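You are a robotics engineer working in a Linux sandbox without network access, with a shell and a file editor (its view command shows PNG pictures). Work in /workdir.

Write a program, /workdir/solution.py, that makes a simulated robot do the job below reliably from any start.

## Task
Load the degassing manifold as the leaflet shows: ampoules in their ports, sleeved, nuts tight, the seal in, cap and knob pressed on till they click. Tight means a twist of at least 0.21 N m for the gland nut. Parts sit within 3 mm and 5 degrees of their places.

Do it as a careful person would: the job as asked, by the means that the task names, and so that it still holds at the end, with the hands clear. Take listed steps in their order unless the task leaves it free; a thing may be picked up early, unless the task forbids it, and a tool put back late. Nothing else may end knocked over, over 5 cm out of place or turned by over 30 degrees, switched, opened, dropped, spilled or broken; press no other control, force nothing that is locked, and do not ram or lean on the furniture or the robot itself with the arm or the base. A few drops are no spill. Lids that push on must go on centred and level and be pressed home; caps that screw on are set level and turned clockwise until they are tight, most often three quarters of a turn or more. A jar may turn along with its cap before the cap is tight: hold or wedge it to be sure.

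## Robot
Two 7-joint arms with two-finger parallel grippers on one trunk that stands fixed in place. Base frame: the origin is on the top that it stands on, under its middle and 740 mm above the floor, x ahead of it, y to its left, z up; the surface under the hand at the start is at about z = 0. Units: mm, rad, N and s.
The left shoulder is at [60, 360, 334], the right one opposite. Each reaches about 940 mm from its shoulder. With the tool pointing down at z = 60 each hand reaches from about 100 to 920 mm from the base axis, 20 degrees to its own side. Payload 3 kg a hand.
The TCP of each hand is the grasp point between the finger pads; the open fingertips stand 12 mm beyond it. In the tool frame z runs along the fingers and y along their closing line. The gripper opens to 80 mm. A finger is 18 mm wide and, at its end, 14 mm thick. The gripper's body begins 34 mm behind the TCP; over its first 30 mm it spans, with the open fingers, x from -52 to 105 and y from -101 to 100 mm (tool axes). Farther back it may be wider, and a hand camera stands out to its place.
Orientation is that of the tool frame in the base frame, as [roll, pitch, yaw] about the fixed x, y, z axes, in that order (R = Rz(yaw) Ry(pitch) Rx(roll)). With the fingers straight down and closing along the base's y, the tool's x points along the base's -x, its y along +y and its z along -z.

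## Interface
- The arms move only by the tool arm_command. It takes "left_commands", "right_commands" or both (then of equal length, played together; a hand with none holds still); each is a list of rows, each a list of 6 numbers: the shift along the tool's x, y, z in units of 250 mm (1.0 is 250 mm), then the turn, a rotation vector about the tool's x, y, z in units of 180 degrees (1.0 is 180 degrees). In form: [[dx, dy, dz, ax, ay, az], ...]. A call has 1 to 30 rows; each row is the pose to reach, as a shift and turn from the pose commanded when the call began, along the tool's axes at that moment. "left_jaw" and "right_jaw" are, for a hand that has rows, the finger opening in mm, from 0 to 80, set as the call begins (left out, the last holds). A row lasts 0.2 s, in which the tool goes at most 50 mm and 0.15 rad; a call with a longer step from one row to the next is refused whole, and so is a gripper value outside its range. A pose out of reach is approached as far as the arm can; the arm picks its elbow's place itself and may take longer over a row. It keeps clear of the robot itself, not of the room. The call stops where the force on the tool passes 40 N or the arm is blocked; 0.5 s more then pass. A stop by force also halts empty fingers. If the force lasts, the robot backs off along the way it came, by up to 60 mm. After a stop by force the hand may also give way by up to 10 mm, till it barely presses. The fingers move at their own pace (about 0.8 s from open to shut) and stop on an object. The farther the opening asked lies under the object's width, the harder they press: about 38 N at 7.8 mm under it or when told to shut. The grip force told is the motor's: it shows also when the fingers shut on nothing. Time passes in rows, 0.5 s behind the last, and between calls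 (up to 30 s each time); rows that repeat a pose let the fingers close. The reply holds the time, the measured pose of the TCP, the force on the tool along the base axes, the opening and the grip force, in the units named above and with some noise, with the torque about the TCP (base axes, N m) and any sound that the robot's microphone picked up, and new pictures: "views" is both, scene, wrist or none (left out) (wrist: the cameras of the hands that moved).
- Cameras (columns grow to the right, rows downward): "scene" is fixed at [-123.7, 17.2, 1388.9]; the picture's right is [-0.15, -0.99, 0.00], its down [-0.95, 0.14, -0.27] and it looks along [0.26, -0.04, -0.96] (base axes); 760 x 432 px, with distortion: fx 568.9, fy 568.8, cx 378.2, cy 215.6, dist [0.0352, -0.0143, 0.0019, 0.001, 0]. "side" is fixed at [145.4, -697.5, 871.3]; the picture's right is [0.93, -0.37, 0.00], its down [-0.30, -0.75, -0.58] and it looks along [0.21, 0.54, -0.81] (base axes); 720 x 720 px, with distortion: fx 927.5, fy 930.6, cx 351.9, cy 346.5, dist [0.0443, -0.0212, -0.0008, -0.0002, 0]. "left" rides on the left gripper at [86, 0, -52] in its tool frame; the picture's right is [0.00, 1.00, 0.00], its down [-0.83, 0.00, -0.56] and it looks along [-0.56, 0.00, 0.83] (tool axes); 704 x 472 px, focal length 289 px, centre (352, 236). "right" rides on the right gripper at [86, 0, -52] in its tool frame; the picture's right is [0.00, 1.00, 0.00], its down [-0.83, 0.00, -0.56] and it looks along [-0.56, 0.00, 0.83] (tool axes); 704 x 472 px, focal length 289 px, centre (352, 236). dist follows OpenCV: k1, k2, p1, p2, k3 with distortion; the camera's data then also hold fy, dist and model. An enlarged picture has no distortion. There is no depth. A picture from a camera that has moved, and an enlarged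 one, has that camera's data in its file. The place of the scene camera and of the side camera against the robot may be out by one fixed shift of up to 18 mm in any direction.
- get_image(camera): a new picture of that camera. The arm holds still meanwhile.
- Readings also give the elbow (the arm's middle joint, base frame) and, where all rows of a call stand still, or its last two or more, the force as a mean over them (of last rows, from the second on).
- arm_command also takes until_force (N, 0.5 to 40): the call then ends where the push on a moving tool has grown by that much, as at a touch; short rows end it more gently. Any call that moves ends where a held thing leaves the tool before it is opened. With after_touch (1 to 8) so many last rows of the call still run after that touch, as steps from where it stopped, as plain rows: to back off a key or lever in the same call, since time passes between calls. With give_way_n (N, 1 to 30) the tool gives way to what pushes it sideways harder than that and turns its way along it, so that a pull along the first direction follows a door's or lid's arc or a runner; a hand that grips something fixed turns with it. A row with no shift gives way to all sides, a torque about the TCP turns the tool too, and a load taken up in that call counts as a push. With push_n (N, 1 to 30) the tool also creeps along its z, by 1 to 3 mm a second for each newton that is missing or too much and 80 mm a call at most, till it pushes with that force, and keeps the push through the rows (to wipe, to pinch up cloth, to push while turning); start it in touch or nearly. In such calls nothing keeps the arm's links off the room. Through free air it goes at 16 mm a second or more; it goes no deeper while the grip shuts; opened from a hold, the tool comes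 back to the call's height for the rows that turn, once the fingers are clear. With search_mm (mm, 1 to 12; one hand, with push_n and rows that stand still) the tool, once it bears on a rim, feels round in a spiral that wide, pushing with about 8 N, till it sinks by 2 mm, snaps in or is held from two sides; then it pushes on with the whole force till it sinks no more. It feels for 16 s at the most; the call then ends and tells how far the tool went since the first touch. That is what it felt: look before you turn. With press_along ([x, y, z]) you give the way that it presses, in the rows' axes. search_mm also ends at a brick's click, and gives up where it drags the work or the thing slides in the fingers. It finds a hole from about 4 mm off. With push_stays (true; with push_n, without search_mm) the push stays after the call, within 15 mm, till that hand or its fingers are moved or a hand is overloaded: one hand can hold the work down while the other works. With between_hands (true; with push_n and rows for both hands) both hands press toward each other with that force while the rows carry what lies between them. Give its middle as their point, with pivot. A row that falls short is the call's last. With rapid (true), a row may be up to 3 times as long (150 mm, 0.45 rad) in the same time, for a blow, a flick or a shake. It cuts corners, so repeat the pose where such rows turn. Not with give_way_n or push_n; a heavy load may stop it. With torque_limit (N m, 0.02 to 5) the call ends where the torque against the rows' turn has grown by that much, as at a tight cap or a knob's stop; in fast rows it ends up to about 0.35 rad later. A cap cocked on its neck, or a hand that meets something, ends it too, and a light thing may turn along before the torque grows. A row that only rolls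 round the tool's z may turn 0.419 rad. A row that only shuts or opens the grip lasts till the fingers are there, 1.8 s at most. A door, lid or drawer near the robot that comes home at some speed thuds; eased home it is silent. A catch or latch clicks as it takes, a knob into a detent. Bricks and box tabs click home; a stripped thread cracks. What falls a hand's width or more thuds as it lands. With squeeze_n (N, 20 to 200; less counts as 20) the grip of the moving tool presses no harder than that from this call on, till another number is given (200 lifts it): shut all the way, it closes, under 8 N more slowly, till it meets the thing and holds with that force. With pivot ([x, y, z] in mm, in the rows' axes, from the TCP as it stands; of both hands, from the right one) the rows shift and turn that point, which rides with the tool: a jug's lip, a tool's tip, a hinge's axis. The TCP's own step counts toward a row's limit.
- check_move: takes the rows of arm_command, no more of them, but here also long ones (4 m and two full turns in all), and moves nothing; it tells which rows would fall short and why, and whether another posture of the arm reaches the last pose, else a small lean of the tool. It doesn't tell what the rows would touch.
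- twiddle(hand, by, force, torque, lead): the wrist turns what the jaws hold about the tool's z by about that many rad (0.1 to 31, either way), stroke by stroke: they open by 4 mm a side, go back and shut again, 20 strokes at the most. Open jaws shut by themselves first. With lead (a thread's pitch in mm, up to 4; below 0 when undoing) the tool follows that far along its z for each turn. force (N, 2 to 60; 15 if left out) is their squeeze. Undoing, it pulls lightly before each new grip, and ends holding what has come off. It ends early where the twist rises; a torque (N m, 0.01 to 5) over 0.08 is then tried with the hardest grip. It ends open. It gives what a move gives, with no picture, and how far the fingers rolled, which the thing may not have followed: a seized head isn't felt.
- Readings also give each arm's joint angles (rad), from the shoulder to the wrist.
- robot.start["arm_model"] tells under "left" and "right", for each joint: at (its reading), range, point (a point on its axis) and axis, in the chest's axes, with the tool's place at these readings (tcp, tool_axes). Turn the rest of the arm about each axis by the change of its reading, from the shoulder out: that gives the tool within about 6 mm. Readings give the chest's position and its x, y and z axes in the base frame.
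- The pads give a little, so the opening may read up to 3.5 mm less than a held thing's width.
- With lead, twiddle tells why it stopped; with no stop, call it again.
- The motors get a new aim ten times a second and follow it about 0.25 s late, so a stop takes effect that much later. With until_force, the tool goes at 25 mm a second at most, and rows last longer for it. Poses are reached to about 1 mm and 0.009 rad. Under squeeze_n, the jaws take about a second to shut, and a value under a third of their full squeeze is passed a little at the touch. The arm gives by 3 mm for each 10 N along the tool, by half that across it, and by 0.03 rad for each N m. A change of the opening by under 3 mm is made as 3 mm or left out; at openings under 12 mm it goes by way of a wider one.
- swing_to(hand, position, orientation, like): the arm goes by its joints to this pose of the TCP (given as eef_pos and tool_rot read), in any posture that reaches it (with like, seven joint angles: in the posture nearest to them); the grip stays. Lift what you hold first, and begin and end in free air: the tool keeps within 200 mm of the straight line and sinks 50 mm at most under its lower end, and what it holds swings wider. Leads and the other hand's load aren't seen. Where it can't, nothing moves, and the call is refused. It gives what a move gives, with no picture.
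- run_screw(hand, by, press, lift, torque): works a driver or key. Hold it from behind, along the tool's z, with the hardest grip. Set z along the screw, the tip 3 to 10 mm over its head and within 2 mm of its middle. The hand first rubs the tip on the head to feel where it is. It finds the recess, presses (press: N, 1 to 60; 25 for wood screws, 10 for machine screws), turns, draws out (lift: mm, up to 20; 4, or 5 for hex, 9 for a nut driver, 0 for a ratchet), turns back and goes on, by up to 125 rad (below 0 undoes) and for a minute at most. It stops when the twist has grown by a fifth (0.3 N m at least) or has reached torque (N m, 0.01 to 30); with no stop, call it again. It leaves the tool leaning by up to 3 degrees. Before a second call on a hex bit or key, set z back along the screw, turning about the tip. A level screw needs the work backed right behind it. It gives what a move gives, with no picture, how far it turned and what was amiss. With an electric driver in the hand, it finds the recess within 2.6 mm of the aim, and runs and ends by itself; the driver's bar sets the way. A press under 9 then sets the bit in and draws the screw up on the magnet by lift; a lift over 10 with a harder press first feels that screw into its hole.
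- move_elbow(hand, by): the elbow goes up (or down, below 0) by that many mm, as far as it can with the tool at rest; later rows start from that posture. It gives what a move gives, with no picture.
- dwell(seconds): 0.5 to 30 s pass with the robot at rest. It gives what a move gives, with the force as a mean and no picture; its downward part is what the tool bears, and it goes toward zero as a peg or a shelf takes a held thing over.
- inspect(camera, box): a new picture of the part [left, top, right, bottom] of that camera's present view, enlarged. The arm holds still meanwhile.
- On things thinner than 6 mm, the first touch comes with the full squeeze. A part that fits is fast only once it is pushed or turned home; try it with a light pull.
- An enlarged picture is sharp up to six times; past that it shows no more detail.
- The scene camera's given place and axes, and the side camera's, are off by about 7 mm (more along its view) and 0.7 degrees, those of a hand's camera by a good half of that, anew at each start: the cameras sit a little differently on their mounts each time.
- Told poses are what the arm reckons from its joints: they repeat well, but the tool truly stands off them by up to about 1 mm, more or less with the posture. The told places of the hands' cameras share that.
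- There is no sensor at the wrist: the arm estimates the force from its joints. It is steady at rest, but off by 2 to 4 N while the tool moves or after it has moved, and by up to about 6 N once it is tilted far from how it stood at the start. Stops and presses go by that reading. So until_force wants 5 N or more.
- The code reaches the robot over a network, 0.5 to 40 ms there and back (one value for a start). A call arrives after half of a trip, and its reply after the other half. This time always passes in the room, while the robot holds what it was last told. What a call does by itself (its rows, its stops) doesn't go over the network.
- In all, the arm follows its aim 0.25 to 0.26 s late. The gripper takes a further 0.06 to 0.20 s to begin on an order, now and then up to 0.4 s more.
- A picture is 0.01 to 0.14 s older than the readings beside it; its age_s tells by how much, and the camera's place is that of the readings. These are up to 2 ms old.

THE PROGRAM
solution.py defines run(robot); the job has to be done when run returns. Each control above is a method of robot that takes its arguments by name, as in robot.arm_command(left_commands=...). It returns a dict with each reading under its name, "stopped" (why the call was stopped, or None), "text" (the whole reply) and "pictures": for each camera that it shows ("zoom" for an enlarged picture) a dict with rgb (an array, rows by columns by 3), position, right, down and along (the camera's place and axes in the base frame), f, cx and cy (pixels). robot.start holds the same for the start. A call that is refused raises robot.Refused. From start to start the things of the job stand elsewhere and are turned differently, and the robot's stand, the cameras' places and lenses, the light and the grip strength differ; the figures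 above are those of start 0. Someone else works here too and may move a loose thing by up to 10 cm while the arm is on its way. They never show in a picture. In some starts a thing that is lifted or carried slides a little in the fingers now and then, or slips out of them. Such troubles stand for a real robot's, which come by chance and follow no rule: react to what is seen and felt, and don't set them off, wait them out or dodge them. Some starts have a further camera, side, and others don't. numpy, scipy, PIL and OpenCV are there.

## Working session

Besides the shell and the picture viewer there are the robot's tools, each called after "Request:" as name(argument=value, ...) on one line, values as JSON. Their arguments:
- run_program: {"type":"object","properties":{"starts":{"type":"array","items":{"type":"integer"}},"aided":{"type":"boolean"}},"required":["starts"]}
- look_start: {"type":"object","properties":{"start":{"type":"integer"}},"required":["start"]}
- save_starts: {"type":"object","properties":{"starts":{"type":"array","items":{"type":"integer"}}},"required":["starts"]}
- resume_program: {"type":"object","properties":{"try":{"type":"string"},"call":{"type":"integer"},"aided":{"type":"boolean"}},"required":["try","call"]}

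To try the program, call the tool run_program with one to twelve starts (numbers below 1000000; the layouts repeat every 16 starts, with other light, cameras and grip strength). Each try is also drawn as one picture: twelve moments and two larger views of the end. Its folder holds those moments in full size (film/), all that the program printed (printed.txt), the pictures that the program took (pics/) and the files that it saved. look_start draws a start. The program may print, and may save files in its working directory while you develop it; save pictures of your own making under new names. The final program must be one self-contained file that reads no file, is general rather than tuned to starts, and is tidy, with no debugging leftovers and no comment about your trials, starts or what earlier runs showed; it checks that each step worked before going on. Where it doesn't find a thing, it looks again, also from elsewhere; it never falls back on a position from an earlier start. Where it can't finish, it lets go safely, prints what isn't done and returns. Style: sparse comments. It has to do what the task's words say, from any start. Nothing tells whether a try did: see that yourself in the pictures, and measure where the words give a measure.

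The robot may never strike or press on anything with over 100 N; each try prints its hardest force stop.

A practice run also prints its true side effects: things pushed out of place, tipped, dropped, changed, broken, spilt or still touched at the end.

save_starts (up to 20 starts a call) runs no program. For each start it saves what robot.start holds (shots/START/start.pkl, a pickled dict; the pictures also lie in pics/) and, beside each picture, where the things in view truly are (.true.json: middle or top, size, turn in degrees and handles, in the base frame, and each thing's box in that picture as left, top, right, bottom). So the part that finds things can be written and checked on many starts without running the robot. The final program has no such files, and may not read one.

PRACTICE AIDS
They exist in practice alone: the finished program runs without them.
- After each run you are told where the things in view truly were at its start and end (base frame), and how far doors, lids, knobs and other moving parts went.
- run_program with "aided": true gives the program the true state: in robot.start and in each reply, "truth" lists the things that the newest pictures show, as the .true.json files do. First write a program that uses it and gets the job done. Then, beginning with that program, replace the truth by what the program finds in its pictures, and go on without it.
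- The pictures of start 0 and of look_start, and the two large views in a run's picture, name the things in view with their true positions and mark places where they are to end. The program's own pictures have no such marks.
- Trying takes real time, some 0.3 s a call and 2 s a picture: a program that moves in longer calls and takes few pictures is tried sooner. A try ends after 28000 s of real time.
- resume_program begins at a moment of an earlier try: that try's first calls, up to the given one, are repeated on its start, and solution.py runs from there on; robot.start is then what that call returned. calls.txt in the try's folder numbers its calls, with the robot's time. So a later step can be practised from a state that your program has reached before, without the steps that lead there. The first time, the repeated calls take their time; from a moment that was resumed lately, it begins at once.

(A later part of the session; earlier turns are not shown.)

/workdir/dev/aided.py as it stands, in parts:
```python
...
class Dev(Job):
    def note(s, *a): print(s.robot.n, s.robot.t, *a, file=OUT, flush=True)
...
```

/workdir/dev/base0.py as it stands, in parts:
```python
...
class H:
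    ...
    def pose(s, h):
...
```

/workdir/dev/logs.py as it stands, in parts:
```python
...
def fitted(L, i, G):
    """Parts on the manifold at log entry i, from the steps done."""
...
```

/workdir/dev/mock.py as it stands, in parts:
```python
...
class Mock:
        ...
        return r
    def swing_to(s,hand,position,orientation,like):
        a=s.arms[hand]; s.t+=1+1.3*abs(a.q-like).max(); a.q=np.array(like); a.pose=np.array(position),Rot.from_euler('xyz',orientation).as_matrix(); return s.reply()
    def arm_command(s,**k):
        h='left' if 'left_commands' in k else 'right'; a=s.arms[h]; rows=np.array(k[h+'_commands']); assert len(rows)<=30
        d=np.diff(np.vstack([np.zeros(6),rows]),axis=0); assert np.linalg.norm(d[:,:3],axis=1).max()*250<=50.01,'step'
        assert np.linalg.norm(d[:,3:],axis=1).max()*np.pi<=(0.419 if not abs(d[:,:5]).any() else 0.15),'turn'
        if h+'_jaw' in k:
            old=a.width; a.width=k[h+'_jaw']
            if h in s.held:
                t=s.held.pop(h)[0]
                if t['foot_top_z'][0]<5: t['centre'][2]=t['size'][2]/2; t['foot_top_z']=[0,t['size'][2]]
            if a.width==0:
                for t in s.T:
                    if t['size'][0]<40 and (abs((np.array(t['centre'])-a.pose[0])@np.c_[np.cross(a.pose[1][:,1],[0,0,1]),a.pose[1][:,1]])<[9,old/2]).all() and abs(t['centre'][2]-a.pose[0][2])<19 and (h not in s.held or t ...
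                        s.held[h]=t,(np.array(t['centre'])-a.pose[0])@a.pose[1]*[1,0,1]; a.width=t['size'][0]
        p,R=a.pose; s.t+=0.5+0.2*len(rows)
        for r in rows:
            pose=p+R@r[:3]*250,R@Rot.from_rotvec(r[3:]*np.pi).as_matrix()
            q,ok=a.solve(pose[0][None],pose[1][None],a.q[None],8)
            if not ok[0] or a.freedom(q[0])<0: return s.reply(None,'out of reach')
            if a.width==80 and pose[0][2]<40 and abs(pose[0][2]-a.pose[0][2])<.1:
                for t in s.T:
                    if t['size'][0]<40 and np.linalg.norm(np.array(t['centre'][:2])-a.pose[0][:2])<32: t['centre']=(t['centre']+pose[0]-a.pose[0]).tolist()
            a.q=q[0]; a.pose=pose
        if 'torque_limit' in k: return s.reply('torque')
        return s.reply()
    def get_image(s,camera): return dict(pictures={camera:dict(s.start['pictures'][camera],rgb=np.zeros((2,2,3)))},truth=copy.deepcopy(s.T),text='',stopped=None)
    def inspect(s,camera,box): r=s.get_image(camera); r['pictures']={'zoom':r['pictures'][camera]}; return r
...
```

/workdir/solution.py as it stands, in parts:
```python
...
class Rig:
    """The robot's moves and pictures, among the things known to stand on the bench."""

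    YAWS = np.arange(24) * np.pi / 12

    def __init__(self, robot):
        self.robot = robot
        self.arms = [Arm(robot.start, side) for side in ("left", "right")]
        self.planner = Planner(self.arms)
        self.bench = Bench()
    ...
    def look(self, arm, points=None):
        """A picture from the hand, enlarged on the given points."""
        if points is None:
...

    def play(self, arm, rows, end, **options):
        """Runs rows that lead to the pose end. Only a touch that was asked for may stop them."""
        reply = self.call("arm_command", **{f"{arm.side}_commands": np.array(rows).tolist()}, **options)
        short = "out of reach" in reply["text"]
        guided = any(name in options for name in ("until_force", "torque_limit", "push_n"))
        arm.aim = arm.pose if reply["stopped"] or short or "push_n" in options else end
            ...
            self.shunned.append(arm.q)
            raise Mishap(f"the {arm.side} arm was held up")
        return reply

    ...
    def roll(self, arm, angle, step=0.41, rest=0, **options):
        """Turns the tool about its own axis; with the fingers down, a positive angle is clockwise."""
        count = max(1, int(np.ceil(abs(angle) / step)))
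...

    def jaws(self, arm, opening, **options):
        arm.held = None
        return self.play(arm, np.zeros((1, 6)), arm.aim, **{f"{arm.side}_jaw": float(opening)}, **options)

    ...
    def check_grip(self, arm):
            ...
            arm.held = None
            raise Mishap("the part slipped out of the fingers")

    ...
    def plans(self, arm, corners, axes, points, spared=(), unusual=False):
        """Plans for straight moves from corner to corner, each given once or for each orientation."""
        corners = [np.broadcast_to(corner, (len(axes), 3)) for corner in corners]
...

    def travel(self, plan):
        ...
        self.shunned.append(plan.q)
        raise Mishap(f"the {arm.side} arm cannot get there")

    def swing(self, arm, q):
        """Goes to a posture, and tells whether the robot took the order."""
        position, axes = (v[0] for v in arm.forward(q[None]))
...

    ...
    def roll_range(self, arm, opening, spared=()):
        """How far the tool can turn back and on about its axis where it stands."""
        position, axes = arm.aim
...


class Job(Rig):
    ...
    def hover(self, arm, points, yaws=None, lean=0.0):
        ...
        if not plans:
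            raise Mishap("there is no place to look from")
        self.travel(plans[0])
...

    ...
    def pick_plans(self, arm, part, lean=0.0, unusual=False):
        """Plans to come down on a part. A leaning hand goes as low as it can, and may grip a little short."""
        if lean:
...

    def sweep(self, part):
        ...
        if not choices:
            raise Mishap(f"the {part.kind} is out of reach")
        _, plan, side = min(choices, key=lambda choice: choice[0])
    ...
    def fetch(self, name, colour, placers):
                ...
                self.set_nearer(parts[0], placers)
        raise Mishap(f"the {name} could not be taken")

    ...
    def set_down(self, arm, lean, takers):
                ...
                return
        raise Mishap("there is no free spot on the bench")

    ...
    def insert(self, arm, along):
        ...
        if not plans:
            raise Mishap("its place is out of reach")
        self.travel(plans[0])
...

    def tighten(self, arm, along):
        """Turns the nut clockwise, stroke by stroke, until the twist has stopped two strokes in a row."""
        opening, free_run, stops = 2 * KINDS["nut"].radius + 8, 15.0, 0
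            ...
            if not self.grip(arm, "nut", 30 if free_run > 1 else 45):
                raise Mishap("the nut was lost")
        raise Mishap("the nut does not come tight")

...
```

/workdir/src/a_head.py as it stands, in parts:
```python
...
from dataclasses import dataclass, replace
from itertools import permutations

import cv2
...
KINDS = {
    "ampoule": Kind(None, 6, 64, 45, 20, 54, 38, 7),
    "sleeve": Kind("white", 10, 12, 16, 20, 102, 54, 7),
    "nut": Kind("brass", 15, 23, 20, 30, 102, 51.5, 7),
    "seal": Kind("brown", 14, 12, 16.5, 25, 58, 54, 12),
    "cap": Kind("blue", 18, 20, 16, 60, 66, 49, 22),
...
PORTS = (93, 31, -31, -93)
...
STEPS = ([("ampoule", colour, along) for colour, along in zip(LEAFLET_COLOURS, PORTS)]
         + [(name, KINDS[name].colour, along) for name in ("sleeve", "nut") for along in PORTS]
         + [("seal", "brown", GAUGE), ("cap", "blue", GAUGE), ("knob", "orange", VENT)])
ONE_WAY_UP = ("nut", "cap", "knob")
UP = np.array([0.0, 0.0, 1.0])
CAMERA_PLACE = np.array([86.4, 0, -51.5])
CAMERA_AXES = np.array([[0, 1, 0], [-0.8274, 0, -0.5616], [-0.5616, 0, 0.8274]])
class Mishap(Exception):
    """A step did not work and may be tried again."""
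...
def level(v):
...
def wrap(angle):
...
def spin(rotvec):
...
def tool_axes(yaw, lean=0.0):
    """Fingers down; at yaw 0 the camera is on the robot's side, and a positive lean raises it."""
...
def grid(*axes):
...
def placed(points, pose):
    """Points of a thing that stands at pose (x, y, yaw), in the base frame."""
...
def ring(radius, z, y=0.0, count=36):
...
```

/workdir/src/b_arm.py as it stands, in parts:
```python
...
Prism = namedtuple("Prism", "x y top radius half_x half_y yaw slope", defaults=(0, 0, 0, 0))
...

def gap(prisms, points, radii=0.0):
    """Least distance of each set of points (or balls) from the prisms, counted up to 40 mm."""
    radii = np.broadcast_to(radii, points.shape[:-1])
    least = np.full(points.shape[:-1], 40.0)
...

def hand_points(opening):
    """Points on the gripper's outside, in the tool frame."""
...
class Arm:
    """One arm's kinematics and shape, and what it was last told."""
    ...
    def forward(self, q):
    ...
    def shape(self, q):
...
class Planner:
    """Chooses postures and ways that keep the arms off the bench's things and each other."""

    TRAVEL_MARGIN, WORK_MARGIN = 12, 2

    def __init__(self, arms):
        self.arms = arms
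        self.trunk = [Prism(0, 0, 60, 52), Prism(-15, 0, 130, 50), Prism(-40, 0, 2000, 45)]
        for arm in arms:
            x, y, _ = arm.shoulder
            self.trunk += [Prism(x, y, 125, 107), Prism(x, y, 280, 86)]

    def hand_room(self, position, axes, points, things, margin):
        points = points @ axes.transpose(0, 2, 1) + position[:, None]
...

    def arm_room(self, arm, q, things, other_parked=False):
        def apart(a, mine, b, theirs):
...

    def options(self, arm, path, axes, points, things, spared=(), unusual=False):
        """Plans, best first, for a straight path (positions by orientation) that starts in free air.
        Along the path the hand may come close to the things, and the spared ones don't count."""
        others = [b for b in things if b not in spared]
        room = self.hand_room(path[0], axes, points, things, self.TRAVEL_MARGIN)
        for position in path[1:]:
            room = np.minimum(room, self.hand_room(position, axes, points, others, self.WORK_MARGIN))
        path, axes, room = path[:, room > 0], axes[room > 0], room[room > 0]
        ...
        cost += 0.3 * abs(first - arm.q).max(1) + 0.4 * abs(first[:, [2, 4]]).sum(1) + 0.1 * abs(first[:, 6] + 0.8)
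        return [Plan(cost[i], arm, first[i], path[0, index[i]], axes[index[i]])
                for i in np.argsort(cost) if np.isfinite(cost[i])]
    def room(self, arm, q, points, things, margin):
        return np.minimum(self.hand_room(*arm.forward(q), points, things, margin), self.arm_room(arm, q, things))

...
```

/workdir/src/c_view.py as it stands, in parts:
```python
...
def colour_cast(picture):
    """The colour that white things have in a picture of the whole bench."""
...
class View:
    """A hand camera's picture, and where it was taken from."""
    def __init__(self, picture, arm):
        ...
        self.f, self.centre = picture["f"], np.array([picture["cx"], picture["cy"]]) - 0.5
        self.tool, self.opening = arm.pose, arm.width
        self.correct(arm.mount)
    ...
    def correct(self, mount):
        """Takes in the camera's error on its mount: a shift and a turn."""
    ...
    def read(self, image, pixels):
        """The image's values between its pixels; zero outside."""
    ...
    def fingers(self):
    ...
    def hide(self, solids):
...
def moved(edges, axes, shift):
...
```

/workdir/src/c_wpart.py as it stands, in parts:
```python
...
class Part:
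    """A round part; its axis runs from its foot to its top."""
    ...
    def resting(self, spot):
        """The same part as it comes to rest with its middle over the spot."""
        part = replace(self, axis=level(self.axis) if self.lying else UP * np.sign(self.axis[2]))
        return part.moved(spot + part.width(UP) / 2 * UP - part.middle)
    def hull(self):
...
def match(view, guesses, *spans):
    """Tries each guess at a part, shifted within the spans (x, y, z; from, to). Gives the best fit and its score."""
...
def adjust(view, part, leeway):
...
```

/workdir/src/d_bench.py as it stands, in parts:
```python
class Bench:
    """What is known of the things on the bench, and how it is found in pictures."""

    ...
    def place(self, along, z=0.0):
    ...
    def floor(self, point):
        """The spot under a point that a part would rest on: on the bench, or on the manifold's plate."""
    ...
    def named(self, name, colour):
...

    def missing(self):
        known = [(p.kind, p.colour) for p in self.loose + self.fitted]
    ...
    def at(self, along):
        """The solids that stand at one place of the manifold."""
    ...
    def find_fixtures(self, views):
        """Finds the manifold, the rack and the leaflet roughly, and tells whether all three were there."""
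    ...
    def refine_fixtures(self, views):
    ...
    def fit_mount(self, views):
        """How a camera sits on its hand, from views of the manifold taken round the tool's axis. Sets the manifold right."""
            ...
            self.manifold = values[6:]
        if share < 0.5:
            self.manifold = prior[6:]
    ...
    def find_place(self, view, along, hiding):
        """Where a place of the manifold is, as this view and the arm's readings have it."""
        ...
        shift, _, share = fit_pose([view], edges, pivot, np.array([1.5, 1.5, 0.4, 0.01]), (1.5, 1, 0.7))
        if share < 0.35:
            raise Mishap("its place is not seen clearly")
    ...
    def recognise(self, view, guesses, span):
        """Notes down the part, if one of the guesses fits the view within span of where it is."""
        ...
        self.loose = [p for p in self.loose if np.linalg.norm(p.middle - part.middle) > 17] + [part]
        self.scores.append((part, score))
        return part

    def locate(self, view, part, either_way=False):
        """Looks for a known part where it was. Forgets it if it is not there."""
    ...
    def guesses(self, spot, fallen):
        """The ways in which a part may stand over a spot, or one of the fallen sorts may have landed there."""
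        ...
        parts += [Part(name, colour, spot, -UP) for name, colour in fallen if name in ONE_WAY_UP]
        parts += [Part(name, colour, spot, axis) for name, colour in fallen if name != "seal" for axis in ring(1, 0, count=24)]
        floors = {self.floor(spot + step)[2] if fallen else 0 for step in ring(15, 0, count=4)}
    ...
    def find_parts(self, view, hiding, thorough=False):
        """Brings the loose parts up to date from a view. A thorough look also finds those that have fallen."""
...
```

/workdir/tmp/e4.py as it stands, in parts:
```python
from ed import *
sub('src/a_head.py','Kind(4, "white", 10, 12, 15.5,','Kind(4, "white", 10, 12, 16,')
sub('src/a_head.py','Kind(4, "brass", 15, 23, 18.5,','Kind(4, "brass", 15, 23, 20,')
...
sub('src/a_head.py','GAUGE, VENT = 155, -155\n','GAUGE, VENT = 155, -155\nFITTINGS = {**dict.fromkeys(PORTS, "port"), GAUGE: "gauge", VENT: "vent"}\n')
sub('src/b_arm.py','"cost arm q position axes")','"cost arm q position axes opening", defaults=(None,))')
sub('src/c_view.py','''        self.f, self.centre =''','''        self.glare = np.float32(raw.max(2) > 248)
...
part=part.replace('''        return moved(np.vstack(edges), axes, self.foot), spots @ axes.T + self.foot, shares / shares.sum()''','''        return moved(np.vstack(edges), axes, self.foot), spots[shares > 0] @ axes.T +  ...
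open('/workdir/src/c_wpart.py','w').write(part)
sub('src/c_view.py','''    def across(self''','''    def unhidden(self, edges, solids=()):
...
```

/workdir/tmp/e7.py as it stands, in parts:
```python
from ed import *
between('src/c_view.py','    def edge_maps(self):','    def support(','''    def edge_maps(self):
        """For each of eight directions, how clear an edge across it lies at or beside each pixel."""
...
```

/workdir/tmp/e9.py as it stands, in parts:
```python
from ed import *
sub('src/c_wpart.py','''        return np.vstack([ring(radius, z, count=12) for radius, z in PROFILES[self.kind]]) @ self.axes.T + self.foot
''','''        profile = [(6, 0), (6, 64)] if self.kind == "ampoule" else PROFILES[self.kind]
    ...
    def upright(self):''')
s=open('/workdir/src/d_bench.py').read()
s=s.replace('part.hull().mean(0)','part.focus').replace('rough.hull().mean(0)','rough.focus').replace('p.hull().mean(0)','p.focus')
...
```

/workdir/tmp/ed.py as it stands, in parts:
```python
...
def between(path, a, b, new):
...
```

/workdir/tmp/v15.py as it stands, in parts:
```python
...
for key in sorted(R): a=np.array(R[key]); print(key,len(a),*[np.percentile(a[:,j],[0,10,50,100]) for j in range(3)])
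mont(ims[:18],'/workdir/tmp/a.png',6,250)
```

```bash
cd /workdir; cat > src/e_rig.py <<'E'
class Rig:
    """The robot's moves and pictures, among the things known to stand on the bench."""

    YAWS = np.arange(24) * np.pi / 12

    def __init__(self, robot):
        self.robot = robot
        self.arms = [Arm(robot.start, side) for side in ("left", "right")]
        self.planner = Planner(self.arms)
        self.bench = Bench()
        self.working = None
        self.shunned = []
        self.lost_at = np.zeros(3)
        self.clicked = self.fallen = False

    def persist(self, action, *arguments, tries=5):
        for attempt in range(tries):
            try:
                self.rise()
                return action(*arguments, attempt)
            except (Mishap, self.robot.Refused) as problem:
                trouble = problem
                self.note("MISHAP", action.__name__, attempt, problem)
        raise Mishap(trouble)

    def call(self, name, **arguments):
        reply = getattr(self.robot, name)(**arguments)
        for arm in self.arms:
            arm.read(reply)
        self.clicked |= "snap" in reply["text"]
        return reply

    def look(self, arm, points=None):
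        """A picture from the hand, enlarged on the given points."""
        if points is None:
            return View(self.robot.get_image(camera=arm.side)["pictures"][arm.side], arm)
        sample = self.robot.start["pictures"][arm.side]
        size = np.array(np.shape(sample["rgb"])[1::-1])
        tcp, axes = arm.pose
        local = ((points - tcp) @ axes - CAMERA_PLACE - arm.mount[:3]) @ CAMERA_AXES.T
        pixels = np.clip(sample["f"] * local[:, :2] / np.maximum(local[:, 2:], 1) + size / 2, 0, size)
        low, high = pixels.min(0), pixels.max(0)
        half = size / 2 * np.clip(((high - low) / size).max(), 0.2, 1)
        middle = np.clip((low + high) / 2, half, size - half)
        box = [int(round(v)) for v in (*(middle - half), *(middle + half))]
        return View(self.robot.inspect(camera=arm.side, box=box)["pictures"]["zoom"], arm)

    def play(self, arm, rows, end, **options):
        """Runs rows that lead to the pose end, and tells whether the touch that was asked for stopped them."""
        reply = self.call("arm_command", **{f"{arm.side}_commands": np.array(rows).tolist()}, **options)
        short = "out of reach" in reply["text"]
        guided = any(name in options for name in ("until_force", "torque_limit", "push_n"))
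        arm.aim = arm.pose if reply["stopped"] or short or "push_n" in options else end
        self.check_grip(arm, reply)
        if short or (reply["stopped"] and not guided):
            self.shunned.append(arm.q)
            raise Mishap(f"the {arm.side} arm was held up")
        return bool(reply["stopped"])

    def slide(self, arm, position, axes=None, step=30, rest=0, **options):
        start, start_axes = arm.aim
        axes = start_axes if axes is None else axes
        shift, turn = (position - start) @ start_axes, Rotation.from_matrix(start_axes.T @ axes).as_rotvec()
        count = int(np.clip(np.ceil(max(np.linalg.norm(shift) / step, np.linalg.norm(turn) / 0.12)), 1, 30 - rest))
        share = np.minimum(np.arange(1, count + rest + 1) / count, 1)
        return self.play(arm, np.outer(share, np.r_[shift / 250, turn / np.pi]), (position, axes), **options)

    def to_height(self, arm, z, **options):
        return self.slide(arm, np.r_[arm.aim[0][:2], z], **options)

    def roll(self, arm, angle, step=0.41, rest=0, **options):
        """Turns the tool about its own axis; with the fingers down, a positive angle is clockwise."""
        count = max(1, int(np.ceil(abs(angle) / step)))
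        share = np.minimum(np.arange(1, count + rest + 1) / count, 1)
        end = arm.aim[0], arm.aim[1] @ spin(angle * UP)
        return self.play(arm, np.outer(share, [0, 0, 0, 0, 0, angle / np.pi]), end, **options)

    def settle(self, arm, **options):
        self.play(arm, np.zeros((1, 6)), arm.aim, **options)

    def jaws(self, arm, opening, **options):
        arm.held = None
        self.settle(arm, **{f"{arm.side}_jaw": float(opening)}, **options)

    def grip(self, arm, width, squeeze):
        """Shuts the fingers and tells whether they hold something that wide."""
        self.jaws(arm, 0, squeeze_n=squeeze)
        for _ in range(3):
            before = arm.width
            self.settle(arm)
            if abs(arm.width - before) < 0.8:
                break
        return -3.5 < arm.width - width < 2

    def check_grip(self, arm, reply):
        if arm.held and "left the tool" in reply["text"]:
            self.call("dwell", seconds=1)
        if arm.held and arm.width < arm.held.width(CLOSING) - 5:
            arm.held, self.lost_at, self.fallen = None, arm.pose[0], True
            raise Mishap("the part slipped out of the fingers")

    def outline(self, arm):
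        """Points on the hand and on what it holds, with room for that to slide."""
        points = hand_points(arm.width)
        return np.vstack([points, arm.held.hull(), arm.held.hull() + 14 * UP]) if arm.held else points

    def plans(self, arm, corners, axes, opening, spared=(), unusual=False):
        """Plans for straight moves from corner to corner, each given once or for each orientation."""
        corners = [np.broadcast_to(corner, (len(axes), 3)) for corner in corners]
        legs = [np.linspace(a, b, 2 + int(np.linalg.norm(b - a, axis=1).max() / 30))[1:] for a, b in zip(corners, corners[1:])]
        plans = self.planner.options(arm, np.vstack([corners[:1]] + legs), axes, opening, self.bench.things(), spared, unusual)
        return [p for p in plans if all(abs(p.q - q).max() > 0.5 for q in self.shunned)]

    def easiest(self, plans):
        return min(plans, key=lambda plan: plan.cost + (plan.arm is not self.working))

    def travel(self, plan):
        arm, refused = plan.arm, []
        if self.working not in (None, arm):
            self.park()
        self.working = arm
        for _ in range(16):
            try:
                way = self.planner.way(arm, plan.q, self.outline(arm), self.bench.things(), refused)
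            except Mishap:
                break
            for q in way:
                if not self.swing(arm, q):
                    leg = np.r_[arm.q, q]
                    shares = (0.6, 0.35, 0.8) if abs(q - arm.q).max() > 0.3 else ()
                    if not any(self.swing(arm, arm.q + share * (q - arm.q)) for share in shares):
                        refused.append(leg)
                    break
            else:
                return
        self.shunned.append(plan.q)
        raise Mishap(f"the {arm.side} arm cannot get there")

    def swing(self, arm, q):
        """Goes to a posture, and tells whether the robot took the order."""
        position, axes = (v[0] for v in arm.forward(q[None]))
        try:
            reply = self.call("swing_to", hand=arm.side, position=position.tolist(), like=q.tolist(),
                              orientation=Rotation.from_matrix(axes).as_euler("xyz").tolist())
        except self.robot.Refused:
            return False
        arm.aim = arm.pose if reply["stopped"] else (position, axes)
        self.check_grip(arm, reply)
        if reply["stopped"]:
            raise Mishap(f"the {arm.side} arm was held up")
        return True

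    def rise(self):
        """Takes the working hand straight up until it is free to travel."""
        arm = self.working
        if arm and self.bench.manifold is not None:
            position, axes = arm.aim
            heights = position + grid([0], [0], np.arange(0, 101, 10))
            room = self.planner.hand_room(heights, axes[None], self.outline(arm), self.bench.things(), TRAVEL)
            if room[0] < -3:
                self.slide(arm, heights[np.minimum(room, 0).argmax()], step=12)

    def park(self):
        if self.working:
            self.travel(self.working.parking)
            self.working = None

    def roll_range(self, arm, opening, spared=()):
        """How far the tool can turn back and on about its axis where it stands."""
        position, axes = arm.aim
        things = self.bench.things()
        others = [b for b in things if b not in spared]
        limits = []
        for step in (-0.1, 0.1):
            turned = axes @ spin(np.outer(np.arange(1, 56) * step, UP))
            q = arm.q + np.outer(np.arange(1, 56) * step * np.sign(arm.axes[6] @ arm.tool[:, 2]), np.eye(7)[6])
            room = self.planner.hand_room(position[None], turned, hand_points(opening), others, (1, 1))
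            free = (room > 0) & (self.planner.arm_room(arm, q, things) > -3)
            free &= np.minimum(q[:, 6] - arm.low[6], arm.high[6] - q[:, 6]) > 0.5
            free[:np.argmax(free[:8])] = True
            limits.append(step * np.argmin(np.r_[free, False]))
        return limits


class Lookout(Rig):
    """Finds the things on the bench."""

    def hover(self, arms, positions, axes):
        """Takes a hand to whichever of the poses is easiest, and gives its arm."""
        plans = [plan for arm in arms for plan in self.plans(arm, [positions], axes, arm.width)[:1]]
        if not plans:
            raise Mishap("there is no place to look from")
        self.travel(self.easiest(plans))
        self.settle(self.working)
        return self.working

    def survey(self):
        for arm in self.arms:
            self.to_height(arm, 410, step=45)
        wide, close, manifolds = self.persist(self.overlook), [], []
        for arm in self.arms[::-1]:
            self.persist(self.calibrate, arm)
            manifolds.append(self.bench.manifold)
            close += self.persist(self.scan, arm)
        for view in wide:
            view.correct(view.arm.mount)
        self.bench.manifold = np.mean(manifolds, 0)
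        self.bench.refine_fixtures(wide)
        for view in close:
            self.notice(view)
        self.lost_at = self.bench.place(0)

    def overlook(self, attempt):
        views = []
        for arm in self.arms:
            position = [330 + 50 * attempt, arm.sign * (200 + 80 * (attempt % 2)), 420 + 15 * attempt]
            self.hover([arm], position, tool_axes(np.zeros(1), 0.4))
            picture = self.robot.get_image(camera=arm.side)["pictures"][arm.side]
            arm.cast = colour_cast(picture)
            views.append(View(picture, arm))
        if not self.bench.find_fixtures(views):
            raise Mishap("the manifold, its rack and its leaflet are not all in sight")
        return views

    def calibrate(self, arm, attempt):
        spots = placed(grid([0, 30], np.linspace(-60, 60, 5) * (1 + attempt % 3), [150]), self.bench.manifold)
        self.hover([arm], np.repeat(spots, 8, 0), tool_axes(np.tile(self.YAWS[::3], 10)))
        self.shunned = [arm.q]
        back, on = self.roll_range(arm, arm.width)
        views = []
        for angle in (back, (on - back) / 2, (on - back) / 2):
            self.roll(arm, angle, rest=2)
            views.append(self.look(arm))
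        arm.mount = self.bench.fit_mount(views)
        self.shunned = []

    def scan(self, arm, attempt):
        """Pictures of one side of the bench."""
        x, y, _ = self.bench.manifold
        spots = grid(x + np.array([-20, 20, 60]), y + arm.sign * np.array([100, 170]), [340 + 20 * attempt])
        self.hover([arm], spots, tool_axes(np.zeros(6), 0.35))
        return [self.look(arm, grid(xs, y + arm.sign * np.array([-40, 470]), [0])) for xs in ((20, x + 30), (x - 30, x + 280))]

    def notice(self, view, thorough=False):
        if view.arm.held:
            view.hide([view.arm.held.moved(drop * UP).moved(*view.tool).hull() for drop in (0, 7, 14)])
        self.bench.find_parts(view, self.planner.trunk_corners, thorough)

    def gaze(self, spot, height):
        """A picture from over the spot, or from as near to that as a hand can go; None if none can."""
        axes = np.tile(tool_axes(self.YAWS[::2] + np.random.uniform(0, 0.5), 0.4), (6, 1, 1))
        for offset in (20, 70, 130):
            eyes = np.repeat(spot * [1, 1, 0] + ring(offset, height, count=6), 12, 0)
            try:
                return self.look(self.hover(self.arms, eyes - axes @ CAMERA_PLACE, axes))
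            except Mishap:
                self.rise()

    def search(self):
        """Looks over the bench, from where a part was last known outward, until none is missing."""
        spots = self.bench.place(0) + grid([-160, 10, 180], np.arange(-400, 401, 200), [0])
        spots = np.vstack([self.lost_at + ring(70, 0, count=3), spots])
        spots = [self.lost_at, *sorted(spots, key=lambda spot: np.linalg.norm((spot - self.lost_at)[:2]))]
        for height, thorough in ((280, self.fallen), (215, True)):
            for spot in spots:
                if not self.bench.missing():
                    self.fallen = False
                    return
                view = self.gaze(spot, height)
                if view:
                    self.notice(view, thorough)
                    self.confirm_fallen()
        raise Mishap("it cannot find the " + " or the ".join(name for name, _ in self.bench.missing()))

    def confirm_fallen(self):
        """Takes a closer look at each part that seems to have fallen over."""
        for part in [p for p in self.bench.loose if not p.upright]:
            view = self.gaze(part.middle, 190)
            if part in self.bench.loose:
                self.bench.loose.remove(part)
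                if view:
                    self.bench.recognise(view, self.bench.guesses(part.focus, [(part.kind, part.colour)]), 8)


E
cat > src/f_job.py <<'E'
class Handling(Lookout):
    """Takes up loose parts, and brings those that are fallen or hard to reach within easy reach."""

    HOVER = 55
    LEANS = np.array([0, 0.3, -0.3, -0.45, 0.6, -0.56, 0.75, 0.85, 0.9, 0.95])

    def pick_plans(self, arm, part, lean=0.0, unusual=False):
        """Plans to come down on a part. A leaning hand goes as low as it can, and may grip a little short."""
        yaws = part.heading + self.YAWS[::6] if part.lying else np.arange(48) * np.pi / 24 if lean else self.YAWS
        axes = tool_axes(np.tile(yaws, 2 if lean else 1), lean)
        if part.upright and not lean:
            grasp = np.tile(part.foot + KINDS[part.kind].grip * UP, (len(axes), 1))
        else:
            lowest = (hand_points(0) @ axes[0].T)[:, 2].min()
            short = np.where(np.arange(len(axes)) < len(yaws), 6, 6 + 2.5 / max(abs(np.sin(lean)), 0.3))[:, None]
            grasp = part.middle + max(1.5 - lowest - part.width(UP) / 2, 1) * UP - short * axes[:, :, 2] * [1, 1, 0]
        widths = np.round([part.width(closing) for closing in axes[:, :, 1]])
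        for slack in (28 if lean > 0.86 else 16, 8):
            plans = [plan for width in set(widths) for plan in self.plans(
                arm, grasp[widths == width] + [[self.HOVER * UP], [0 * UP]], axes[widths == width], width + slack, [part.prism], unusual)]
            if plans:
                break
        extra = lambda plan: 0.1 * np.linalg.norm((plan.position - part.middle)[:2]) + 1.5 * (slack == 8)
        return sorted((p._replace(cost=p.cost + extra(p)) for p in plans), key=lambda p: p.cost)

    def approach(self, plan, part):
        """Goes over the part and looks. Gives the part as it is seen, and the plan set right."""
        arm, self.lost_at = plan.arm, part.middle
        self.travel(plan)
        self.jaws(arm, plan.opening)
        view = self.look(arm)
        self.notice(view)
        there = [p for p in self.bench.named(part.kind, part.colour) if np.linalg.norm(p.middle - part.middle) < 10]
        seen = self.bench.locate(view, there[0], True) if there else None
        if not seen or np.linalg.norm(seen.middle - part.middle) > 10 or seen.axis @ part.axis < 0.9:
            self.fallen |= not part.upright
            raise Mishap(f"the {part.kind} has been moved")
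        turn = spin(wrap(seen.heading - part.heading) * part.lying * UP)
        plan = plan._replace(position=seen.middle + turn @ (plan.position - part.middle), axes=turn @ plan.axes)
        others = [b for b in self.bench.things() if b != seen.prism]
        path = plan.position - grid([0], [0], np.linspace(0, self.HOVER, 5))
        if self.planner.hand_room(path, plan.axes[None], hand_points(plan.opening), others, (0, -2)).min() < -2:
            raise Mishap(f"something is in the way of the {part.kind}")
        return plan, seen

    def lower(self, plan):
        low = plan.position - self.HOVER * UP
        self.slide(plan.arm, low + 34 * UP, plan.axes)
        self.slide(plan.arm, low, step=4, until_force=10)
        if plan.arm.pose[0][2] > low[2] + 2.5:
            self.shunned.append(plan.q)
            raise Mishap("the hand met something on its way down")

    def pick(self, plan, part):
        plan, part = self.approach(plan, part)
        arm = plan.arm
        self.lower(plan)
        if not self.grip(arm, part.width(plan.axes[:, 1]), KINDS[part.kind].squeeze):
            self.jaws(arm, plan.opening)
            raise Mishap(f"the {part.kind} was not in the fingers")
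        held = part.moved(-arm.pose[0]).moved(0, arm.pose[1].T)
        arm.held, self.taken_from = held.moved(-held.middle * CLOSING), part.middle * [1, 1, 0]
        self.bench.loose.remove(part)
        self.slide(arm, plan.position, plan.axes, step=14)

    def release_lean(self, axis, name):
        """The lean at which a part, with that axis in the hand, settles nearest to upright, and how near (-1 to 1)."""
        rises = axis[0] * np.sin(self.LEANS) - axis[2] * np.cos(self.LEANS)
        rises = rises if name in ONE_WAY_UP else abs(rises)
        settles = (rises > 0.8) | (abs(rises) < 0.25) | (rises < -0.97)
        best = np.where(settles, rises - 0.01 * abs(self.LEANS), -2).argmax()
        return self.LEANS[best], rises[best]

    def free_spots(self, part, arms):
        if part.kind == "ampoule":
            return [self.taken_from]
        spots = self.bench.place(0) + grid(np.arange(-200, 241, 20), np.arange(-440, 441, 20), [0])
        spots = spots[gap(self.bench.things(), spots[:, None] + 5 * UP, KINDS[part.kind].radius) > 39]
        strain = lambda arm: abs(np.linalg.norm(spots[:, :2] - arm.shoulder[:2], axis=1) - 480)
        return spots[np.argsort(strain(self.working) + np.min([strain(arm) for arm in arms], 0))][:60]

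    def set_down(self, takers):
        """Puts the held part on a free spot where one of those arms can take it; an ampoule goes back into the rack."""
        arm = self.working
        part, opening = arm.held, arm.width + 16
        axes = tool_axes(self.YAWS, self.release_lean(part.axis, part.kind)[0])
        leaning = part.moved(0, axes[0])
        height = max(leaning.width(UP) / 2 - leaning.middle[2], 0.5 - (hand_points(opening) @ axes[0].T)[:, 2].min())
        for spot in self.free_spots(part, takers):
            down = spot + height * UP - axes @ part.middle * [1, 1, 0]
            for plan in self.plans(arm, (down + self.HOVER * UP, down + 2 * UP), axes, opening)[:1]:
                there = part.moved(0, plan.axes).resting(spot)
                if there.lying or any(self.pick_plans(taker, there) for taker in takers):
                    return self.put(plan, there)
        raise Mishap("there is no free spot on the bench")

    def put(self, plan, there):
        arm = plan.arm
        self.travel(plan)
        self.settle(arm)
        self.notice(self.look(arm))
        if gap([p.prism for p in self.bench.loose], there.middle[None]) < 34:
            raise Mishap("the spot is not free")
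        self.slide(arm, plan.position - (self.HOVER - 30) * UP)
        self.slide(arm, plan.position - (self.HOVER + 2) * UP, step=2, until_force=6)
        self.jaws(arm, plan.opening)
        self.bench.loose.append(there)
        self.slide(arm, plan.position, plan.axes, step=14)

    def free(self, part):
        """Takes a fallen or ill-placed part in any way that serves, or else moves it or its neighbour aside."""
        def cost(plan, lean):
            rise = self.release_lean(part.axis @ plan.axes, part.kind)[1]
            return plan.cost + (2 * lean ** 2 if part.upright else 20 * (min(part.axis[2] + 1, 1) - rise))

        choices = []
        for lean in self.LEANS:
            for arm in self.arms:
                plans = self.pick_plans(arm, part, lean) or self.pick_plans(arm, part, lean, True)
                choices += [plan._replace(cost=cost(plan, lean)) for plan in plans]
            if part.upright and choices and min(plan.cost for plan in choices) < 2.5 + 2 * lean ** 2:
                break
        if choices:
            self.note("free", part, self.easiest(choices))
            return self.pick(self.easiest(choices), part)
        if not self.sweep(part):
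            near = [p for p in self.bench.loose if p is not part and np.linalg.norm(p.middle - part.middle) < 75 and p.kind != "ampoule"]
            plans = [(plan.cost, plan, p) for p in near for arm in self.arms for plan in self.pick_plans(arm, p)[:1]]
            if not plans:
                raise Mishap(f"the {part.kind} is out of reach")
            self.pick(*min(plans, key=lambda choice: choice[0])[1:])

    def sweep(self, part):
        """Draws a part out of a corner along the bench, with the pad of one finger. Tells whether there was a way to."""
        radius, length, points = KINDS[part.kind].radius, 65, hand_points(80)
        others = [b for b in self.bench.things() if b != part.prism]
        bases, spot = np.array([arm.shoulder * [1, 1, 0] for arm in self.arms]), self.bench.floor(part.middle)
        choices = []
        for lean, tilt, side in grid([-0.3, -0.15, 0], [0.2, 0.35], [-1, 1]):
            axes = tool_axes(np.arange(72) * np.pi / 36, lean) @ spin([side * -tilt, 0, 0])
            along = -side * level(axes[:, :, 1])
            pad = axes @ [-2, 40 * side, 12]
            low = spot - (radius + 5) * along - pad * [1, 1, 0] + (1.5 - (points @ axes[0].T)[:, 2].min()) * UP
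            track = spot + np.linspace(0, length, 6)[:, None] * along[:, None]
            gain = np.linalg.norm(track[:, -1, None] - bases, axis=2).min(1) - np.linalg.norm(spot - bases, axis=1).min()
            useful = (gain > 20) & (gap(others, track + 5 * UP, radius) > 6)
            if useful.any():
                axes, low, along = axes[useful], low[useful], along[useful]
                for arm in self.arms:
                    plans = self.plans(arm, (low + self.HOVER * UP, low, low + length * along), axes, 80, [part.prism], True)
                    choices += [(plan.cost + abs(lean) + tilt, plan, side) for plan in plans[:1]]
        if not choices:
            return False
        _, plan, side = min(choices, key=lambda choice: choice[0])
        self.note("sweep", part, plan, side)
        plan, part = self.approach(plan, part)
        arm, along = plan.arm, -side * level(plan.axes[:, 1])
        self.lower(plan)
        self.slide(arm, arm.aim[0] + length * along, step=5, until_force=12)
        self.bench.loose.remove(part)
        self.bench.loose.append(part.moved(((arm.pose[0] - plan.position) @ along - 5) * along))
        self.slide(arm, arm.aim[0] - 4 * along)
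        self.to_height(arm, plan.position[2], rest=1)
        self.notice(self.look(arm))
        return True


class Job(Handling):
    """The steps of the leaflet."""

    def __init__(self, robot):
        super().__init__(robot)
        self.to_do = list(STEPS)

    def do(self):
        self.survey()
        self.persist(self.clear_corners, tries=8)
        while self.to_do:
            self.shunned, self.misses = [], 0
            self.persist(self.load, *self.to_do[0], tries=12)
            del self.to_do[0]

    def withdraw(self, attempt):
        if self.working and self.working.held:
            self.set_down(self.arms)
        self.park()

    def clear_corners(self, attempt):
        """Brings out the parts that no upright hand could take once the ampoules stand in the manifold."""
        for _ in range(15):
            if self.working and self.working.held:
                self.set_down(self.arms)
            self.search()
            self.bench.fitted = [Part("ampoule", None, self.bench.place(along, 38), UP) for along in PORTS]
            stuck = [p for p in self.bench.loose if p.kind != "ampoule" and not any(self.pick_plans(arm, p) for arm in self.arms)]
            self.bench.fitted = []
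            if not stuck or attempt == 7:
                return
            self.free(max(stuck, key=lambda p: min(np.linalg.norm(p.foot - arm.shoulder) for arm in self.arms)))

    def load(self, name, colour, along, attempt):
        first_time = not self.bench.fitted_at(along, name)
        if first_time:
            self.fetch(name, colour, along)
            self.insert(along)
        if name == "nut":
            self.tighten(along, first_time)
        if first_time or name == "nut":
            self.let_go(name)
        if name in ("cap", "knob") and not self.clicked:
            self.press_home(name, along)
        self.verify(name, along)

    def place_plans(self, arms, name, along):
        kind = KINDS[name]
        path = [self.bench.place(along, z + kind.grip) for z in (kind.entry + 26, kind.seat)]
        for unusual in (False, True):
            plans = [plan for arm in arms for plan in
                     self.plans(arm, path, tool_axes(self.YAWS), 2 * kind.radius + 10, self.bench.at(along), unusual)[:1]]
            if plans:
                return plans
        self.shunned = []
        raise Mishap("its place is out of reach")

    def fetch(self, name, colour, along):
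        """Gets a part upright into a hand that reaches its place, after setting it right if need be."""
        placers = {plan.arm: plan.cost for plan in self.place_plans(self.arms, name, along)}
        for _ in range(7):
            held = self.working and self.working.held
            if held:
                well_held = held.axis[2] < -0.99 and (self.misses < 3 or name == "ampoule")
                if (held.kind, held.colour) == (name, colour) and self.working in placers and well_held:
                    return
                self.set_down(placers)
            self.misses = 0
            self.search()
            parts = sorted(self.bench.named(name, colour), key=lambda part: -part.axis[2])
            choices = [(plan._replace(cost=plan.cost + cost), part) for part in parts if part.upright
                       for arm, cost in placers.items() for plan in self.pick_plans(arm, part)[:1]]
            if choices:
                best = self.easiest([plan for plan, _ in choices])
                self.pick(*next(choice for choice in choices if choice[0] is best))
            else:
                self.free(parts[0])
        raise Mishap(f"the {name} could not be taken")

    def go_over(self, arms, name, along):
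        """Brings a hand over a place and looks at that and at what it holds. Gives the place as it is seen."""
        self.travel(self.easiest(self.place_plans(arms, name, along)))
        arm, kind = self.working, KINDS[name]
        self.settle(arm)
        region = [ring(kind.radius + 8, z) + arm.aim[0] for z in (kind.height - kind.grip + 6, -kind.grip - 8)]
        view = self.look(arm, np.vstack(region + [ring(26, 45) + self.bench.place(along)]))
        if arm.held:
            arm.held = seen_in_hand(view, arm.held)
        return self.bench.find_place(view, along, [arm.held.moved(*view.tool).hull()] if arm.held else [])

    def insert(self, along):
        arm, self.clicked = self.working, False
        kind = KINDS[arm.held.kind]
        self.misses += 1
        target = self.go_over([arm], arm.held.kind, along)
        over_foot, posture = -arm.aim[1] @ arm.held.foot, arm.q
        foot = lambda: arm.pose[0][2] - over_foot[2]
        self.slide(arm, target * [1, 1, 0] + (kind.entry + 4) * UP + over_foot, step=12, rest=1)
        self.note("aim", arm.held, target - self.bench.place(along), arm.pose[0] - arm.aim[0])
        self.to_height(arm, max(kind.entry - 5, kind.seat) + over_foot[2], step=1.5, until_force=7)
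        if foot() > kind.entry - 2 and self.misses > 1:
            self.play(arm, np.zeros((3, 6)), arm.aim, push_n=8, search_mm=3)
        if foot() < kind.entry - 2:
            if foot() > kind.seat + 8:
                self.to_height(arm, kind.seat + 5 + over_foot[2], step=4, until_force=8)
            self.to_height(arm, kind.seat - 1 - 0.3 * kind.push + over_foot[2], step=1.5, until_force=kind.push)
        self.note("seated", arm.pose[0] - over_foot - target * [1, 1, 0], arm.force, self.clicked)
        if foot() > kind.seat + 2:
            self.shunned.append(posture)
            raise Mishap(f"the {arm.held.kind} did not go home")
        home = NUT_HOME if arm.held.kind == "nut" else kind.seat
        self.bench.fitted.append(replace(arm.held, foot=self.bench.place(along, home), axis=UP))

    def tighten(self, along, in_hand):
        """Turns the nut clockwise, stroke by stroke, until the twist has stopped two strokes in a row."""
        width, height = 2 * KINDS["nut"].radius, 71.5
        if not in_hand:
            target = self.go_over(self.arms, "nut", along)
            self.jaws(self.working, width + 10)
            self.slide(self.working, target * [1, 1, 0] + 115 * UP)
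            self.to_height(self.working, height, step=4, until_force=10)
        arm, free_run, stops = self.working, 15.0 * in_hand, 0
        arm.held = None
        try:
            for stroke in range(30):
                if (stroke or not in_hand) and not self.grip(arm, width, 30 if free_run > 1 else 45):
                    raise Mishap("the nut was lost")
                on = self.roll_range(arm, width + 8, self.bench.at(along))[1]
                if free_run > 1:
                    self.roll(arm, min(on, free_run))
                    free_run -= on
                else:
                    stops = stops + 1 if self.roll(arm, min(on, 4.4), step=0.15, torque_limit=0.3) else 0
                    self.note("stroke", round(on, 2), stops, arm.force, arm.pose[0])
                if stops == 2:
                    return
                self.jaws(arm, width + 8)
                if arm.aim[0][2] > height + 2:
                    self.to_height(arm, height, step=4, until_force=10)
                back, on = self.roll_range(arm, width + 8, self.bench.at(along))
                if on < (1.2 if stops else 3):
                    self.roll(arm, max(back, -1.5) if stops else back)
            raise Mishap("the nut does not come tight")
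        except Mishap:
            self.let_go("nut")
            raise

    def let_go(self, name):
        kind = KINDS[name]
        self.jaws(self.working, 2 * kind.radius + 10)
        self.to_height(self.working, max(kind.entry, kind.seat + kind.height) + 35, rest=1)

    def press_home(self, name, along):
        """Presses a cap or knob down with the shut fingers."""
        target, kind = self.go_over(self.arms, name, along), KINDS[name]
        arm, touch = self.working, kind.seat + kind.height + 12
        self.slide(arm, target * [1, 1, 0] + (touch + 20) * UP)
        self.jaws(arm, 0, squeeze_n=20)
        self.to_height(arm, touch - 12, step=1.2, until_force=32)
        self.note("thumb", arm.pose[0][2] - touch, arm.force, self.clicked)
        self.to_height(arm, touch + 20, step=8)
        self.let_go(name)
        if not self.clicked:
            self.verify(name, along)
            raise Mishap(f"the {name} does not click")

    def verify(self, name, along):
        """Sees that the part sits in its place. If it does not, it counts as loose again."""
        part, spot = self.bench.fitted_at(along, name), self.bench.place(along)
        ampoule = [spot + np.vstack([ring(6, 68), ring(6, 102)])] if name in ("sleeve", "nut") else []
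        for again in (False, True):
            if again:
                self.shunned.append(self.working.q)
                self.go_over(self.arms, name, along)
            view = self.look(self.working, spot + np.vstack([ring(28, 40), ring(28, 105)]))
            view.hide(ampoule)
            self.note("verify", match(view, [part], (-2, 2), (-2, 2), (-2, 4))[1])
            if match(view, [part], (-2, 2), (-2, 2), (-2, 4))[1] > 0.1:
                return
        self.bench.fitted.remove(part)
        self.lost_at, self.fallen = spot, True
        stuck, score = match(view, [part], (-2, 2), (-2, 2), (4, 45))
        if score > self.bench.FAIR_MATCH:
            self.bench.loose.append(stuck)
        raise Mishap(f"the {name} is not in its place")


def run(robot):
    job = Job(robot)
    try:
        job.do()
    except (Mishap, robot.Refused) as problem:
        print(f"Not done: {', '.join(f'{colour} {name}' for name, colour, _ in job.to_do)} ({problem})")
    try:
        job.persist(job.withdraw)
    except Mishap as problem:
        print(f"The hands are not parked ({problem})")
E
python3 - <<'E'
import sys; sys.path.insert(0,'/workdir/tmp'); from ed import *
sub('src/a_head.py','''UP = np.array([0.0, 0.0, 1.0])
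''','''NUT_HOME = 47.5
UP, CLOSING = np.array([0.0, 0.0, 1.0]), np.array([0.0, 1.0, 0.0])
''')
sub('src/a_head.py','from itertools import permutations\n','')
sub('src/b_arm.py','''

def gap(prisms''','''# Room that the hand keeps from things and over the bench.
TRAVEL, WORK = (12, 34), (2, 1)


def gap(prisms''')
sub('src/b_arm.py','''    TRAVEL_MARGIN, WORK_MARGIN = 12, 2

''','')
sub('src/b_arm.py','''Prism(-40, 0, 2000, 45)]
''','''Prism(-40, 0, 2000, 45)]
        self.trunk_corners = [np.vstack([ring(45, 0), ring(45, 330)])]
''')
sub('src/b_arm.py','''Prism(x, y, 280, 86)]
''','''Prism(x, y, 280, 86)]
            self.trunk_corners += [grid([-100, 68], [y - 98, y + 98], [0, 30]), np.vstack([ring(70, 0, y), ring(70, 330, y)]) + [x, 0, 0]]
''')
between('src/b_arm.py','    def hand_room','    def arm_room','''    def hand_room(self, position, axes, points, things, margins):
        points = points @ axes.transpose(0, 2, 1) + position[:, None]
        return np.minimum.reduce([gap(things, points) - margins[0], gap(self.trunk, points) + 1, points[..., 2].min(1) - margins[1]])

''')
sub('src/b_arm.py','def options(self, arm, path, axes, points,','def options(self, arm, path, axes, opening,')
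sub('src/b_arm.py','''        others = [b for b in things if b not in spared]
''','''        others, points = [b for b in things if b not in spared], hand_points(opening)
''')
sub('src/b_arm.py','path[0, index[i]], axes[index[i]])','path[0, index[i]], axes[index[i]], opening)')
s=open('/workdir/src/b_arm.py').read().replace('self.TRAVEL_MARGIN','TRAVEL').replace('self.WORK_MARGIN','WORK').replace('things, margin)','things, margins)').replace('things, margin),','things, margins),'); open('/workdir/src/b_arm.py','w').write(s)
sub('src/c_view.py','self.tool, self.opening = arm.pose, arm.width','self.arm, self.tool, self.opening = arm, arm.pose, arm.width')
sub('src/d_bench.py','''        self.scores.append((part, score))
''','')
sub('src/d_bench.py','''    def missing(self''','''    def fitted_at(self, along, name):
        return next((p for p in self.fitted if p.kind == name and np.linalg.norm((p.foot - self.place(along))[:2]) < 9), None)

    def missing(self''')
sub('src/d_bench.py','''        if share < 0.5:''','''        if not share > 0.5:''')
sub('src/d_bench.py','''        if share < 0.35:''','''        if not share > 0.35:''')
sub('src/d_bench.py','if name != "seal" for','if name not in ("ampoule", "seal") for')
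sub('src/c_wpart.py','''else UP * np.sign(self.axis[2]))''','''else UP * (1 if self.upright or self.kind not in ONE_WAY_UP else -1))''')
open('/workdir/src/c_wpart.py','a').write('''def seen_in_hand(view, held):
    """How a part sits in the fingers, in which it may have slid."""
    tcp, axes = view.tool
    part = held.moved(tcp, axes)
    across = [part.moved(shift * axes[:, 0]) for shift in np.arange(-4, 4.1, 0.5)]
    seen, score = match(view, across[::2], (0, 0), (0, 0), (-17, 13))
    slid = abs(seen.foot[2] - part.foot[2]) > 2.5
    if not slid:
        seen = match(view, across, (0, 0), (0, 0), (0, 0))[0]
    if score < 0.2:
        raise Mishap(f"the {held.kind} sits askew in the fingers")
    return adjust(view, seen, (2, 2, 1.5 if slid else 0.5, 0)).moved(-tcp).moved(0, axes.T)


''')
E
tail -c 300 src/c_wpart.py; grep -n "margin" src/b_arm.py
```

```text
 abs(seen.foot[2] - part.foot[2]) > 2.5
    if not slid:
        seen = match(view, across, (0, 0), (0, 0), (0, 0))[0]
    if score < 0.2:
        raise Mishap(f"the {held.kind} sits askew in the fingers")
    return adjust(view, seen, (2, 2, 1.5 if slid else 0.5, 0)).moved(-tcp).moved(0, axes.T)


157:    def hand_room(self, position, axes, points, things, margins):
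159:        return np.minimum.reduce([gap(things, points) - margins[0], gap(self.trunk, points) + 1, points[..., 2].min(1) - margins[1]])
206:    def room(self, arm, q, points, things, margins):
207:        return np.minimum(self.hand_room(*arm.forward(q), points, things, margins), self.arm_room(arm, q, things))
```

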